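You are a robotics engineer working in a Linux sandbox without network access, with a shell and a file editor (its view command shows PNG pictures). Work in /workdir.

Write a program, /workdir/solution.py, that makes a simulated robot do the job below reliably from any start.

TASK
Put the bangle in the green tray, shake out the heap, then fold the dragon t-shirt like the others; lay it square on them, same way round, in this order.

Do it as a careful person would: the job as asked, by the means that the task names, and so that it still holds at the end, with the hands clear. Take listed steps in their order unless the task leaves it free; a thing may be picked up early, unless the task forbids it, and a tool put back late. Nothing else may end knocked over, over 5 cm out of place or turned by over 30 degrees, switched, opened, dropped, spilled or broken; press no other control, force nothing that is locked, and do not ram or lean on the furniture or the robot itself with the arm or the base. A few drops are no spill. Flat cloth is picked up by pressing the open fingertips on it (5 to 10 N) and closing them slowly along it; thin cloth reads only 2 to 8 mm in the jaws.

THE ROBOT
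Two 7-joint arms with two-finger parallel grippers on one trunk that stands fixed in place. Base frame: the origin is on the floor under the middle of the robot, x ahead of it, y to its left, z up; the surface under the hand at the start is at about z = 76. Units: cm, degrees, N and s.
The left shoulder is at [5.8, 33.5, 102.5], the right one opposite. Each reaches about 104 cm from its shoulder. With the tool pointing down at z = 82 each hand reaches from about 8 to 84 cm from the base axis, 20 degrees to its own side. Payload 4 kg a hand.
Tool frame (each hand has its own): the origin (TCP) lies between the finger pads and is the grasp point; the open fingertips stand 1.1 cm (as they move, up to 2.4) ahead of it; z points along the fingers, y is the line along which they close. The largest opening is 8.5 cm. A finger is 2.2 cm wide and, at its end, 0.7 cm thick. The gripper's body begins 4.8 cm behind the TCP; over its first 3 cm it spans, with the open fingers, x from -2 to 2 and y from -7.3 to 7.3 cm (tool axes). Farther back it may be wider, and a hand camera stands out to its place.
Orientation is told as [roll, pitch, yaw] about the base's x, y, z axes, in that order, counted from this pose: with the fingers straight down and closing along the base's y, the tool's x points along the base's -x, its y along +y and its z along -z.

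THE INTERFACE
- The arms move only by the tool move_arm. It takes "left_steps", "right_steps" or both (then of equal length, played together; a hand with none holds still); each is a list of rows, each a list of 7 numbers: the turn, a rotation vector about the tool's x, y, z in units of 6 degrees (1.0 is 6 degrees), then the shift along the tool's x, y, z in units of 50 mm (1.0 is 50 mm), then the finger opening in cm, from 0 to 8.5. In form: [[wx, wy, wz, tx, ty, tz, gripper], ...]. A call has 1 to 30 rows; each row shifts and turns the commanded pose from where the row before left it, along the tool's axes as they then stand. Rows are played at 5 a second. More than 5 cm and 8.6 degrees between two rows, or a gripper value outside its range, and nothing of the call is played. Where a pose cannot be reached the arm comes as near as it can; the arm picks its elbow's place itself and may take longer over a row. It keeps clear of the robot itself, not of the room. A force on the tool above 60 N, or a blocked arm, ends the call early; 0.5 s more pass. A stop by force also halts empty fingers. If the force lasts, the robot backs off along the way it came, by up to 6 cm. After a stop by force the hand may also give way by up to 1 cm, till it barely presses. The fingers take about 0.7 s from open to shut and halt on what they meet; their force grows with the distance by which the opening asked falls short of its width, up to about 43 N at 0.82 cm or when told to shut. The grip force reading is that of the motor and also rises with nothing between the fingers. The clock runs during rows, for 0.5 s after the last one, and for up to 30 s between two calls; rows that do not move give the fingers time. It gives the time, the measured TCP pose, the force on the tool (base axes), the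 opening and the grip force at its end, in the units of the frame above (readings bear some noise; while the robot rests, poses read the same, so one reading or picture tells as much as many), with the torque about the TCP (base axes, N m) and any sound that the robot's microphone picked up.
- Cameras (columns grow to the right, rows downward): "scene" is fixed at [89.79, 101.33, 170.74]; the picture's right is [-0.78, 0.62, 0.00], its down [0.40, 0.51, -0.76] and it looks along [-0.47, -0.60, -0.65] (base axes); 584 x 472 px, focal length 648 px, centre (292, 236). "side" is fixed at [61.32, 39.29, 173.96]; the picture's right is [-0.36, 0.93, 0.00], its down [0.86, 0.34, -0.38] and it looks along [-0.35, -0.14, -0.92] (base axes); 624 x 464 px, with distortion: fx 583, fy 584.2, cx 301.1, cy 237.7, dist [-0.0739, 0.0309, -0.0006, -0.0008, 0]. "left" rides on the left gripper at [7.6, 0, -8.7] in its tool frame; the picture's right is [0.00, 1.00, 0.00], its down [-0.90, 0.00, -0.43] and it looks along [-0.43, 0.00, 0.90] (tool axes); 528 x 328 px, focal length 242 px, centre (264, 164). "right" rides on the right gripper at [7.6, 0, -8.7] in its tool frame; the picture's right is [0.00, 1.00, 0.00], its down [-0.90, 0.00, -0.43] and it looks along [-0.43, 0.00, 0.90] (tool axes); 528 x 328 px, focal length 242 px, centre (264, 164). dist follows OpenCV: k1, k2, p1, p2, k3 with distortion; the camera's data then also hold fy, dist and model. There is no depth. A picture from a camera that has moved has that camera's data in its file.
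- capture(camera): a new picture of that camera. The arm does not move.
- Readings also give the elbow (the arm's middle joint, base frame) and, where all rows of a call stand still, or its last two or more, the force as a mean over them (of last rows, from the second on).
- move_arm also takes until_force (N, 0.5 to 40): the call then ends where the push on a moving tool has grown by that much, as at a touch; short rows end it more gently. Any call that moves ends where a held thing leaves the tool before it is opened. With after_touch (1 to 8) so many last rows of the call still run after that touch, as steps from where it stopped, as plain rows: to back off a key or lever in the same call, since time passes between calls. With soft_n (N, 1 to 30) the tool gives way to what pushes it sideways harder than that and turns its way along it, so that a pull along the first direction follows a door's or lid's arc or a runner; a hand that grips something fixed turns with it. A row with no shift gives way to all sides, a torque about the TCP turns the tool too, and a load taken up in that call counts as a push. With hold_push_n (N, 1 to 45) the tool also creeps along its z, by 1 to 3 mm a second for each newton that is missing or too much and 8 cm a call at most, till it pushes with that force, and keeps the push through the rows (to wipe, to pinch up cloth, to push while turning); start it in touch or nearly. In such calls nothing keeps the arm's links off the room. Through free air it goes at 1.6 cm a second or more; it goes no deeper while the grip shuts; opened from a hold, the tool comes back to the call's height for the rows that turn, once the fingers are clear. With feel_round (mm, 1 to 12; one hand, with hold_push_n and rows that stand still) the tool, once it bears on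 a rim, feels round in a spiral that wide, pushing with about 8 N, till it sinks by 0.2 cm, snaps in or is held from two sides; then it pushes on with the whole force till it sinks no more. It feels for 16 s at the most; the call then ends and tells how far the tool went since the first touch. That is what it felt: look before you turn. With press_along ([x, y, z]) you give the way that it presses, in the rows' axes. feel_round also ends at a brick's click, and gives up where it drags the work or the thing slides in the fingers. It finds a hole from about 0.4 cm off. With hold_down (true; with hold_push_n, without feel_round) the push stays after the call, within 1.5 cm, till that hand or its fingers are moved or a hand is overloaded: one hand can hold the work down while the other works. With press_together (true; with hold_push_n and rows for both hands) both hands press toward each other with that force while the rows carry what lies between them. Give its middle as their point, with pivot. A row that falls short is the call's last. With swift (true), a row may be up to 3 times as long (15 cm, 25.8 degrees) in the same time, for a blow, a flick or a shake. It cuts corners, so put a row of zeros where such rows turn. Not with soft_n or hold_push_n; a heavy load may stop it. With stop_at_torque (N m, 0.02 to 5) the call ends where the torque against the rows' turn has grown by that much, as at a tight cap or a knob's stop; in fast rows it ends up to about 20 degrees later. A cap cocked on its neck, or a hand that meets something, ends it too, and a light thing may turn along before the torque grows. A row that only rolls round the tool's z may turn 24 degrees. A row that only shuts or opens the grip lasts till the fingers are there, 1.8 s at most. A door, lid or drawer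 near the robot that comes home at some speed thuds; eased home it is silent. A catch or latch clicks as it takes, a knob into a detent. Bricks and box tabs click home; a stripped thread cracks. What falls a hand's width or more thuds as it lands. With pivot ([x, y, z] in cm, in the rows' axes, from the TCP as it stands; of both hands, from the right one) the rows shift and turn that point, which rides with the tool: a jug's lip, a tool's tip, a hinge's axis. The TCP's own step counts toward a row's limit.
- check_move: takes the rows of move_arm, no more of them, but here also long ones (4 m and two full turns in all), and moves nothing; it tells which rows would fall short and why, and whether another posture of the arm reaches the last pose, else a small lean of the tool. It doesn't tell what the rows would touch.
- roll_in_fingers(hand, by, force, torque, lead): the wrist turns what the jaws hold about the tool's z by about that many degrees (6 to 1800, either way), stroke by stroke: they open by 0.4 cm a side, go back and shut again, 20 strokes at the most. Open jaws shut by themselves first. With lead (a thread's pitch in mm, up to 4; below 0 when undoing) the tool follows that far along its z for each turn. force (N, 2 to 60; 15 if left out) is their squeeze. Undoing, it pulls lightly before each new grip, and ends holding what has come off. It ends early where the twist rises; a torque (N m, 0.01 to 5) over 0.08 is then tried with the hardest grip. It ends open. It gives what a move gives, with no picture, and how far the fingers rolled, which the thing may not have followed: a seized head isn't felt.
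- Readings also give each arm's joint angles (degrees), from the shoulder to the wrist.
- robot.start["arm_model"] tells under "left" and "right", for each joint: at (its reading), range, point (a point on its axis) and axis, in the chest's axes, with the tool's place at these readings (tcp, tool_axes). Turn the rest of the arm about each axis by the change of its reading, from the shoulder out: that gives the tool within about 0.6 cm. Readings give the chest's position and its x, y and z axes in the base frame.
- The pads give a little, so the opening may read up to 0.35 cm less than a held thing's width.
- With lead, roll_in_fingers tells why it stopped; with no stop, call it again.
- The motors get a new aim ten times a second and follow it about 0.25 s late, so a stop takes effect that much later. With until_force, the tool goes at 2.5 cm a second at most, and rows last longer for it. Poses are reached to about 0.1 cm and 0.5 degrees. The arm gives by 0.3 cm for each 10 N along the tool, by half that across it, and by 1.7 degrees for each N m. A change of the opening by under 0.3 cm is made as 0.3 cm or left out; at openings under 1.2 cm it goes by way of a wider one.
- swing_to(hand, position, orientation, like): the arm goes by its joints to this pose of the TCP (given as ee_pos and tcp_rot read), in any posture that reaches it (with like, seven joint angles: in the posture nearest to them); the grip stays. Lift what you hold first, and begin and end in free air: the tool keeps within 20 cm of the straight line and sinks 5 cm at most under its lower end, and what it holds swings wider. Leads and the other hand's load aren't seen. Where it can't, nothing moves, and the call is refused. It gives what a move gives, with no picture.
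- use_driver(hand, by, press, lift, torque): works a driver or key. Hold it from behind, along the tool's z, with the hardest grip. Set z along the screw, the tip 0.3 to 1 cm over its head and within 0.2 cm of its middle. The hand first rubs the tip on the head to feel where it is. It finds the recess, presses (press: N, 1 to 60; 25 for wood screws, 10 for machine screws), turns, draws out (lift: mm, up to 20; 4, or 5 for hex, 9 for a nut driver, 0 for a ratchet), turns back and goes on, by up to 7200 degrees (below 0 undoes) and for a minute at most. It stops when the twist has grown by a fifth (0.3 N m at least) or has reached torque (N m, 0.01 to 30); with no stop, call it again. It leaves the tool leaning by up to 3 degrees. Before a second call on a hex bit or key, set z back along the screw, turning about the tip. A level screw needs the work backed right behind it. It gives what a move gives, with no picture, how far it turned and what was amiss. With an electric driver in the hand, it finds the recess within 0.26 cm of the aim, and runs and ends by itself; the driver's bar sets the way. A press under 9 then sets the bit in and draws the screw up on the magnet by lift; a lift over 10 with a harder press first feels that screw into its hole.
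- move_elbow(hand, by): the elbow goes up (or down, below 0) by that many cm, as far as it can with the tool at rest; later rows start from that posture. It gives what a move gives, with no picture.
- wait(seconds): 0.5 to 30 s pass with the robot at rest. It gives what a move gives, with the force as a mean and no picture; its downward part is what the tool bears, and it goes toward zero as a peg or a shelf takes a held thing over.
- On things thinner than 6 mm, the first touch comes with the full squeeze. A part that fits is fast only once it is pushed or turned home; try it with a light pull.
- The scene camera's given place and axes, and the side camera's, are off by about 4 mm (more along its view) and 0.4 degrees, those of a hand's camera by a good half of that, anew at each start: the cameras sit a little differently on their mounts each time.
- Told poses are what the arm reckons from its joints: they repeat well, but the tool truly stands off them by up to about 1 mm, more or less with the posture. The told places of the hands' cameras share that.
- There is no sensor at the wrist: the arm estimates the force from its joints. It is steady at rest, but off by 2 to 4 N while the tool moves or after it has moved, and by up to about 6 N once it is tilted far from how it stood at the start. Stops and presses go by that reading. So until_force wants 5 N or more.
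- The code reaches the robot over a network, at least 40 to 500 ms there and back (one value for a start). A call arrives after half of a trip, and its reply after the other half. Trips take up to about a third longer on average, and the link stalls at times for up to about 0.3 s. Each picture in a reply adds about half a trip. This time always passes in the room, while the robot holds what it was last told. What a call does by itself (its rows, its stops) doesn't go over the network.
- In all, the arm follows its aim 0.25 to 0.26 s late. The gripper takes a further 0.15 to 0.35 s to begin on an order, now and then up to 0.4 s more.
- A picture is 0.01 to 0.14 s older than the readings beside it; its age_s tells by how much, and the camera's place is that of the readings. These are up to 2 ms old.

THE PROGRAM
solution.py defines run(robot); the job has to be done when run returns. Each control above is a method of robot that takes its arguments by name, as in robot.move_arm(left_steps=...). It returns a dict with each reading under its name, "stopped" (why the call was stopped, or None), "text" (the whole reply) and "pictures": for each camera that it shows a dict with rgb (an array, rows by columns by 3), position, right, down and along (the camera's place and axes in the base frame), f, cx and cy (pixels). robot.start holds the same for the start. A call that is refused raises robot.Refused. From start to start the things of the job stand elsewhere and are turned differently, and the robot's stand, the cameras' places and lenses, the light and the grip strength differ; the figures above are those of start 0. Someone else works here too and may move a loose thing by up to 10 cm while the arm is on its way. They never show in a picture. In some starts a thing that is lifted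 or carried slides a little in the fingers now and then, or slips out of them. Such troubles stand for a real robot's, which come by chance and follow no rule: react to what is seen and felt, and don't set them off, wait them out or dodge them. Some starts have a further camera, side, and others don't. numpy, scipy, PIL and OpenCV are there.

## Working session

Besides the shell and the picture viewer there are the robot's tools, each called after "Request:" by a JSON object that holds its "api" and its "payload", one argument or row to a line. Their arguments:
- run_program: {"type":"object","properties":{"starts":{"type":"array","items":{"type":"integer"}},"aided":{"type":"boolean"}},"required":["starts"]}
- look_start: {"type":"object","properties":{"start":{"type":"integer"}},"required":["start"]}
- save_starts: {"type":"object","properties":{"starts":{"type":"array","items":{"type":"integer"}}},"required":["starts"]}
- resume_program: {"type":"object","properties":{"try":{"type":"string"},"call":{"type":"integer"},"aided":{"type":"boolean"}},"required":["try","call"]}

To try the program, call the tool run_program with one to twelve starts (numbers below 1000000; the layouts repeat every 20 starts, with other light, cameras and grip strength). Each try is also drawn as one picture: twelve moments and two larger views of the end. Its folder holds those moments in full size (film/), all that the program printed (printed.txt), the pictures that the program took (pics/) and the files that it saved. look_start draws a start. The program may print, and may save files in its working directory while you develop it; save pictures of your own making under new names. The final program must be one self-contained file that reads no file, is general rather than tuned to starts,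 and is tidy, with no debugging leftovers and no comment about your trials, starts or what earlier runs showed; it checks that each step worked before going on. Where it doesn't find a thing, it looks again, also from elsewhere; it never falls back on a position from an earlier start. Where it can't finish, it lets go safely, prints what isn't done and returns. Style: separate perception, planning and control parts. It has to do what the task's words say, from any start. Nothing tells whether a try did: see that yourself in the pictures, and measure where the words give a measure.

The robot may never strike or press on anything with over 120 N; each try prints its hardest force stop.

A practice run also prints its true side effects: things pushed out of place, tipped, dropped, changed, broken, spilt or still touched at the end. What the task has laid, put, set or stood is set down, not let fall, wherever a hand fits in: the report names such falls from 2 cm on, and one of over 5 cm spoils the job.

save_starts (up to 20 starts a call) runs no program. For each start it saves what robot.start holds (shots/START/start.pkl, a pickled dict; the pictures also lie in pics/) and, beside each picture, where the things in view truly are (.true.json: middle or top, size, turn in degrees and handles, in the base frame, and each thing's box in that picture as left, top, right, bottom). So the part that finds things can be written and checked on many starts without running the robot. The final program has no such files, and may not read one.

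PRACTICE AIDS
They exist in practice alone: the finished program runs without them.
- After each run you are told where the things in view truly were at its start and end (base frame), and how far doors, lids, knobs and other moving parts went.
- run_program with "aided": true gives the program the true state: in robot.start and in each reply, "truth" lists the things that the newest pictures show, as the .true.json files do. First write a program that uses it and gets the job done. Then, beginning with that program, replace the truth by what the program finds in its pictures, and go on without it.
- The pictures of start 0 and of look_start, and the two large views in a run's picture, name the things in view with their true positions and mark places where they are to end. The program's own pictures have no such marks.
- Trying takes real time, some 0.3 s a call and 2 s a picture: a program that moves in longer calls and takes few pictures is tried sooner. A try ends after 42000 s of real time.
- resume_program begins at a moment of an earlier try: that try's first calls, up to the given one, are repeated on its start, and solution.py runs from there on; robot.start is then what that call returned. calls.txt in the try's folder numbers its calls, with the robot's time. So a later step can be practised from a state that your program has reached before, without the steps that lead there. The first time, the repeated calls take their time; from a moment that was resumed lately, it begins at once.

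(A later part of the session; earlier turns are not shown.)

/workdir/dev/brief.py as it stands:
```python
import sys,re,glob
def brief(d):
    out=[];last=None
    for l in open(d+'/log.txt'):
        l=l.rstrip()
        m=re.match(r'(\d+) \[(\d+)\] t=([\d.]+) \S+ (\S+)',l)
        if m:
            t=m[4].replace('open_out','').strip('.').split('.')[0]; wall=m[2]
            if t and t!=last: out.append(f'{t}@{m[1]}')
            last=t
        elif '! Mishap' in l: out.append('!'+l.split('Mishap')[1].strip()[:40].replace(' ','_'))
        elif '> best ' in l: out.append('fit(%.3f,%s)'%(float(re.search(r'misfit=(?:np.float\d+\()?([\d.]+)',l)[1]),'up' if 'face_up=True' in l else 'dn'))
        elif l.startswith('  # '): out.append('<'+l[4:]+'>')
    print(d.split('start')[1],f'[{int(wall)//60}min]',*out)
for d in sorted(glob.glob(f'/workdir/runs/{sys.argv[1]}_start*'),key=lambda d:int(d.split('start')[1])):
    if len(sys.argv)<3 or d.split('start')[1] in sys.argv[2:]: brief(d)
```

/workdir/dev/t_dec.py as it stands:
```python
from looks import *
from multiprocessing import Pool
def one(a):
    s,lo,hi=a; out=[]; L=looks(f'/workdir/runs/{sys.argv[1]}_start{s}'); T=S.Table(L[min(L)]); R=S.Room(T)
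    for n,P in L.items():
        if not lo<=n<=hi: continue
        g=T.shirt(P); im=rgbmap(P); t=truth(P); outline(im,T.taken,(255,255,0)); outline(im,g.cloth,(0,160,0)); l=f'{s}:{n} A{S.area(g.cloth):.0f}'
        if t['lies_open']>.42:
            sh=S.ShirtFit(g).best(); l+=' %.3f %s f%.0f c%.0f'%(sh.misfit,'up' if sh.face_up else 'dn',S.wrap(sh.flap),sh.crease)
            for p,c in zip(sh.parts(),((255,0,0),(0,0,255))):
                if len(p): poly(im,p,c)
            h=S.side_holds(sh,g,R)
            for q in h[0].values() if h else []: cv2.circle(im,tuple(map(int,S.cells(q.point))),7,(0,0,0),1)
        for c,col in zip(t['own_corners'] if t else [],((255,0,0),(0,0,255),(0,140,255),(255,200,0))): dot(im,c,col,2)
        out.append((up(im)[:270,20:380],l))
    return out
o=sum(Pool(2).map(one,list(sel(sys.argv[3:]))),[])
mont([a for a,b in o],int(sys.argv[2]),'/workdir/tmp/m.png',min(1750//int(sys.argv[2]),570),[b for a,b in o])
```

View /workdir/tmp/m.png

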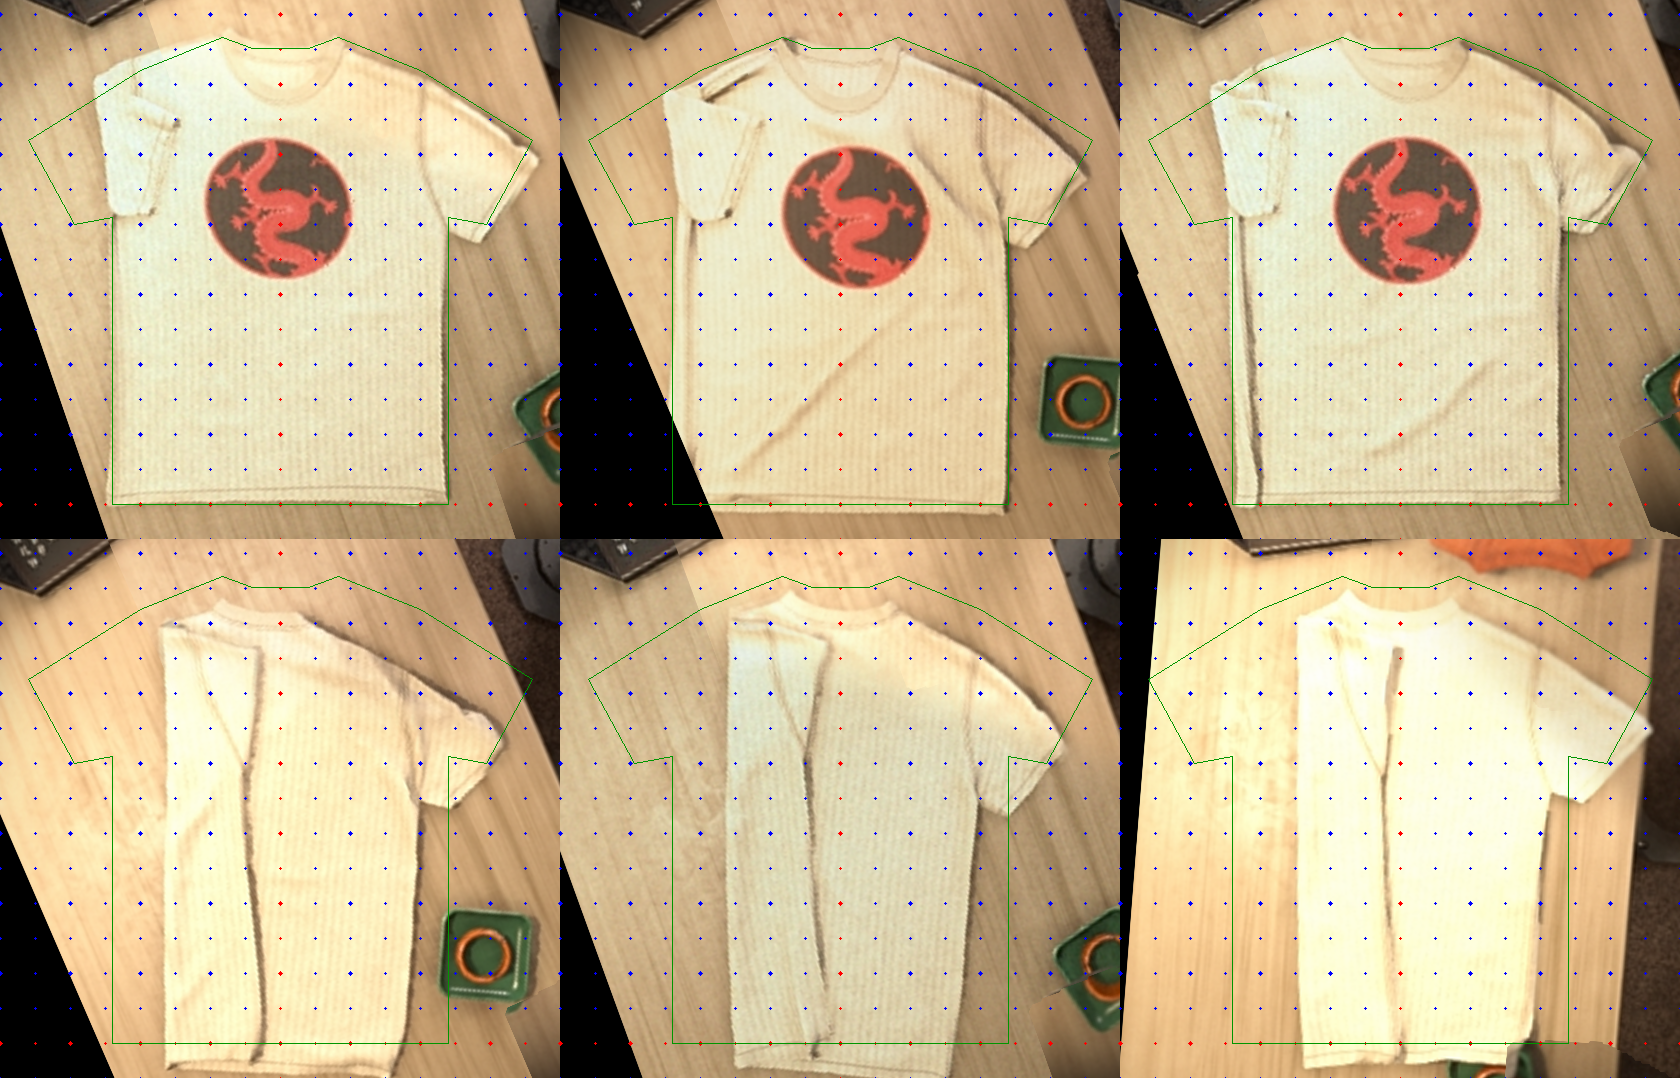

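```bash
cd /workdir/dev; python3 brief.py 007; python3 t_dec.py 007 5 2:55-90 5:55-82 16:60-135 19:60-140 12:60-116 18:50-110; grep -h -o 'out of reach.*' ../runs/007_start*/log.txt | head -5
```

```text
0 [49min] put_bangle_away@1 survey@24 take_heap@30 draw_out@32 take_end@39 draw_out@43 spread@50 fit(0.059,up) lay_by_side@65 !a_hand_fell_short put_down@66 !a_hand_fell_short !a_hand_fell_short
1 [1min] put_bangle_away@1
2 [116min] put_bangle_away@1 survey@26 take_heap@32 draw_out@34 take_end@41 draw_out@45 spread@52 fit(0.077,dn) lay_by_side@67 fit(0.056,dn) lay_by_side@89 fit(0.077,up) lay_by_side@107 fit(0.057,dn) lay_by_side@129
3 [115min] put_bangle_away@1 survey@24 take_heap@30 draw_out@32 take_end@39 draw_out@43 spread@50 fit(0.090,up) lay_by_side@65 fit(0.069,dn) lay_by_side@87 fit(0.133,up) lay_by_side@105 fit(0.126,up) lay_by_side@123 fit(0.115,up) lay_by_side@141
5 [116min] put_bangle_away@1 survey@24 take_heap@30 draw_out@32 take_end@39 draw_out@43 spread@50 fit(0.078,dn) lay_by_side@65 fit(0.059,up) lay_by_side@83 fit(0.041,dn) lay_by_side@105 fit(0.070,up) lay_by_side@123 fit(0.042,dn) lay_by_side@145
7 [100min] put_bangle_away@1 survey@26 take_heap@32 draw_out@34 take_end@41 draw_out@45 spread@52 !stopped_in_row_9_(left_hand):_the_arm_wa put_down@53 take_heap@57 draw_out@61 take_end@68 draw_out@72 spread@79 fit(0.056,dn) take_end@94 draw_out@98 spread@105 fit(0.064,up) lay_by_side@120 !a_hand_fell_short put_down@121 !a_hand_fell_short !a_hand_fell_short
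8 [27min] put_bangle_away@1 survey@26 take_heap@32 draw_out@34 take_end@41 draw_out@45 spread@52 !a_hand_fell_short put_down@53 !a_hand_fell_short !a_hand_fell_short
10 [51min] put_bangle_away@1 survey@24 take_heap@30 draw_out@32 take_end@39 draw_out@43 spread@50 fit(0.115,dn) take_end@65 !a_hand_fell_short put_down@66 !a_hand_fell_short !a_hand_fell_short
12 [108min] put_bangle_away@1 survey@28 take_heap@34 draw_out@36 take_end@43 draw_out@47 spread@54 fit(0.054,dn) take_end@69 draw_out@73 spread@80 fit(0.104,up) lay_by_side@95 fit(0.042,dn) take_end@117 !the_heap_gave_no_hold put_down@123 fit(0.041,dn) take_end@127 !the_heap_gave_no_hold put_down@133
16 [117min] put_bangle_away@1 survey@24 take_heap@30 draw_out@32 take_end@39 draw_out@43 spread@50 fit(0.058,dn) take_end@65 draw_out@69 spread@76 fit(0.037,dn) lay_by_side@91 fit(0.158,up) take_end@109 draw_out@113 spread@120
18 [1min] put_bangle_away@1
19 [118min] put_bangle_away@1 survey@24 take_heap@30 draw_out@32 take_end@39 draw_out@43 spread@50 fit(0.203,dn) take_end@65 draw_out@69 spread@76 fit(0.055,up) take_end@91 draw_out@95 spread@102 fit(0.117,dn) lay_by_side@117 fit(0.073,up) lay_by_side@135
out of reach, approached as far as the arm can: row 6 (row 6: joint 4 at its end (1 is at the shoulder); short by 1.7 cm and 1.0 degrees)
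out of reach, approached as far as the arm can: row 2 (row 2: joint 4 at its end (1 is at the shoulder); short by 1.3 cm and 0.0 degrees)
out of reach, approached as far as the arm can: row 2 (row 2: joint 4 at its end (1 is at the shoulder); short by 1.7 cm and 0.0 degrees) right hand out of reach, approached as far as the arm can: row 2 (row 2: joint 4 at its end (1 is at the shoulder); short by 2.7 cm and 2.0 degrees)
out of reach, approached as far as the arm can: row 2 (row 2: joint 6 at its end (1 is at the shoulder); short by 3.6 cm and 3.0 degrees)
out of reach, approached as far as the arm can: row 2 (row 2: joint 6 at its end (1 is at the shoulder); short by 2.5 cm and 0.0 degrees)multiprocessing.pool.RemoteTraceback: 
"""
Traceback (most recent call last):
  File "/workdir/dev/t_dec.py", line 4, in one
    s,lo,hi=a; out=[]; L=looks(f'/workdir/runs/{sys.argv[1]}_start{s}'); T=S.Table(L[min(L)]); R=S.Room(T)
                                                                                     ~~~^^^
ValueError: min() iterable argument is empty
"""

The above exception was the direct cause of the following exception:

Traceback (most recent call last):
  File "/workdir/dev/t_dec.py", line 17, in <module>
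    o=sum(Pool(2).map(one,list(sel(sys.argv[3:]))),[])
          ~~~~~~~~~~~^^^^^^^^^^^^^^^^^^^^^^^^^^^^^
ValueError: min() iterable argument is empty
```

View /workdir/tmp/m.png

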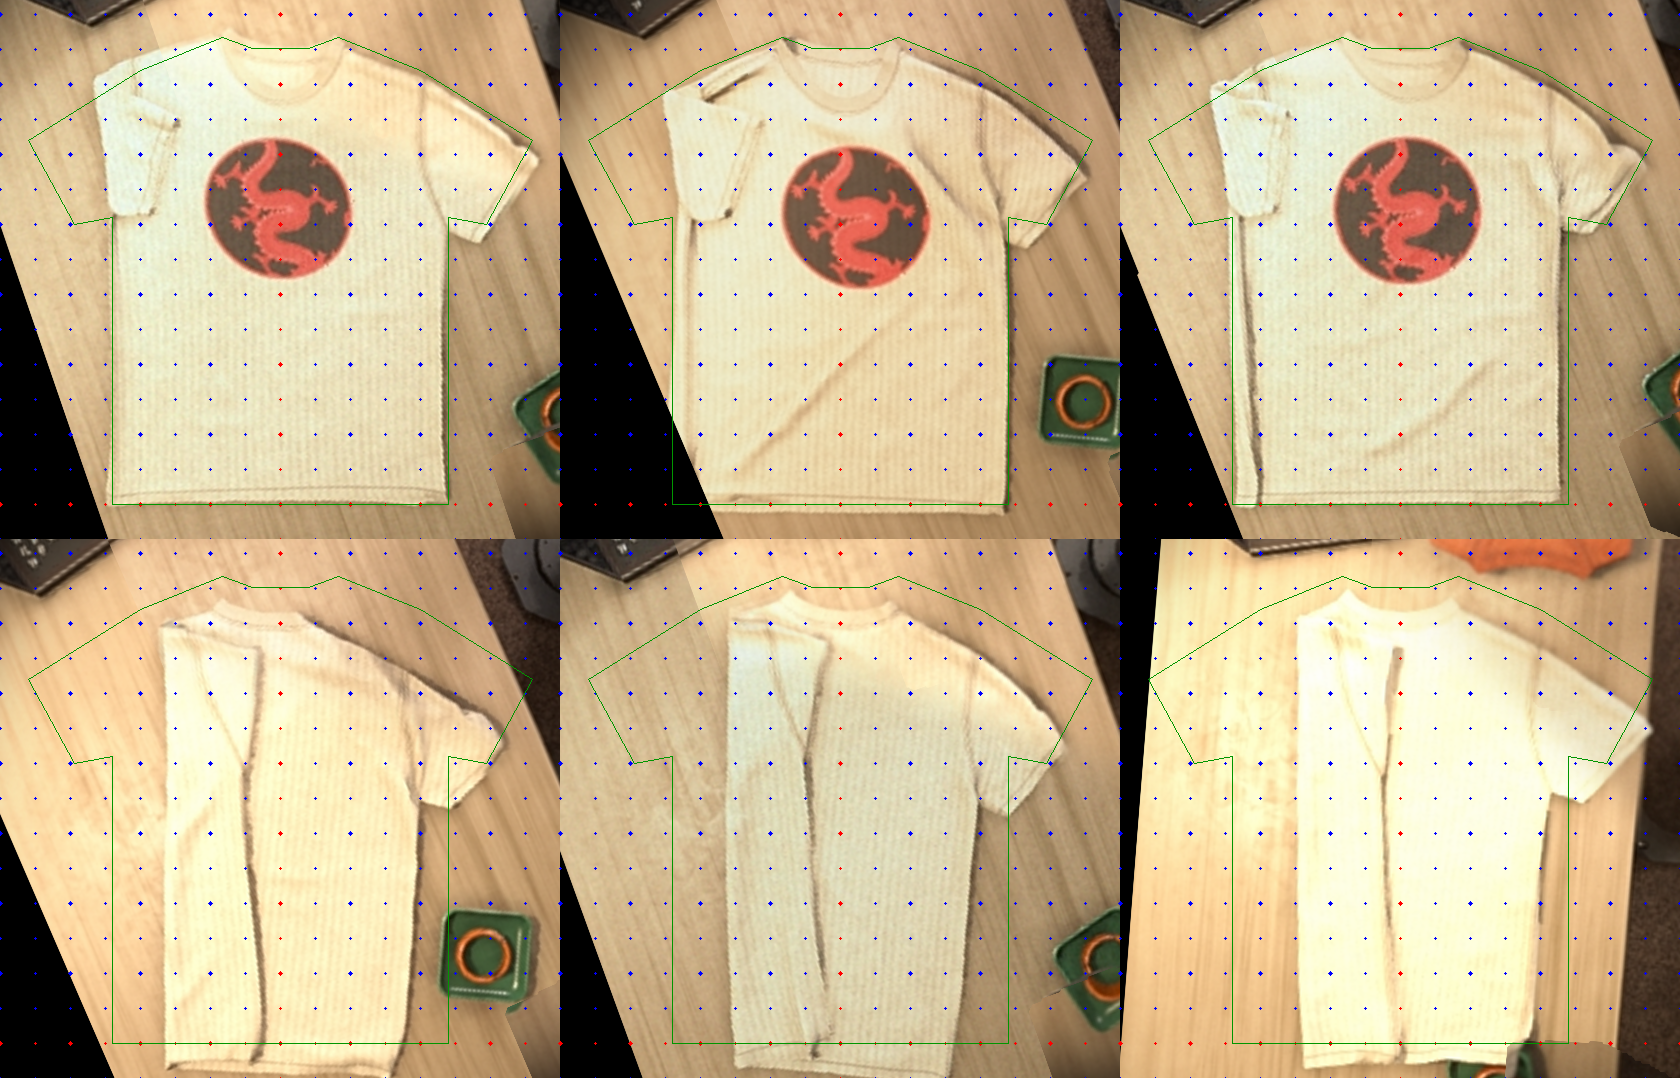

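```bash
cd /workdir/dev; python3 t_dec.py 007 4 2:55-70 5:55-70 0:55-70 3:55-70 7:90-120 10:55-70 16:60-135 19:60-140 12:60-100 2>&1 | tail -3
```

```text
(no output)
```

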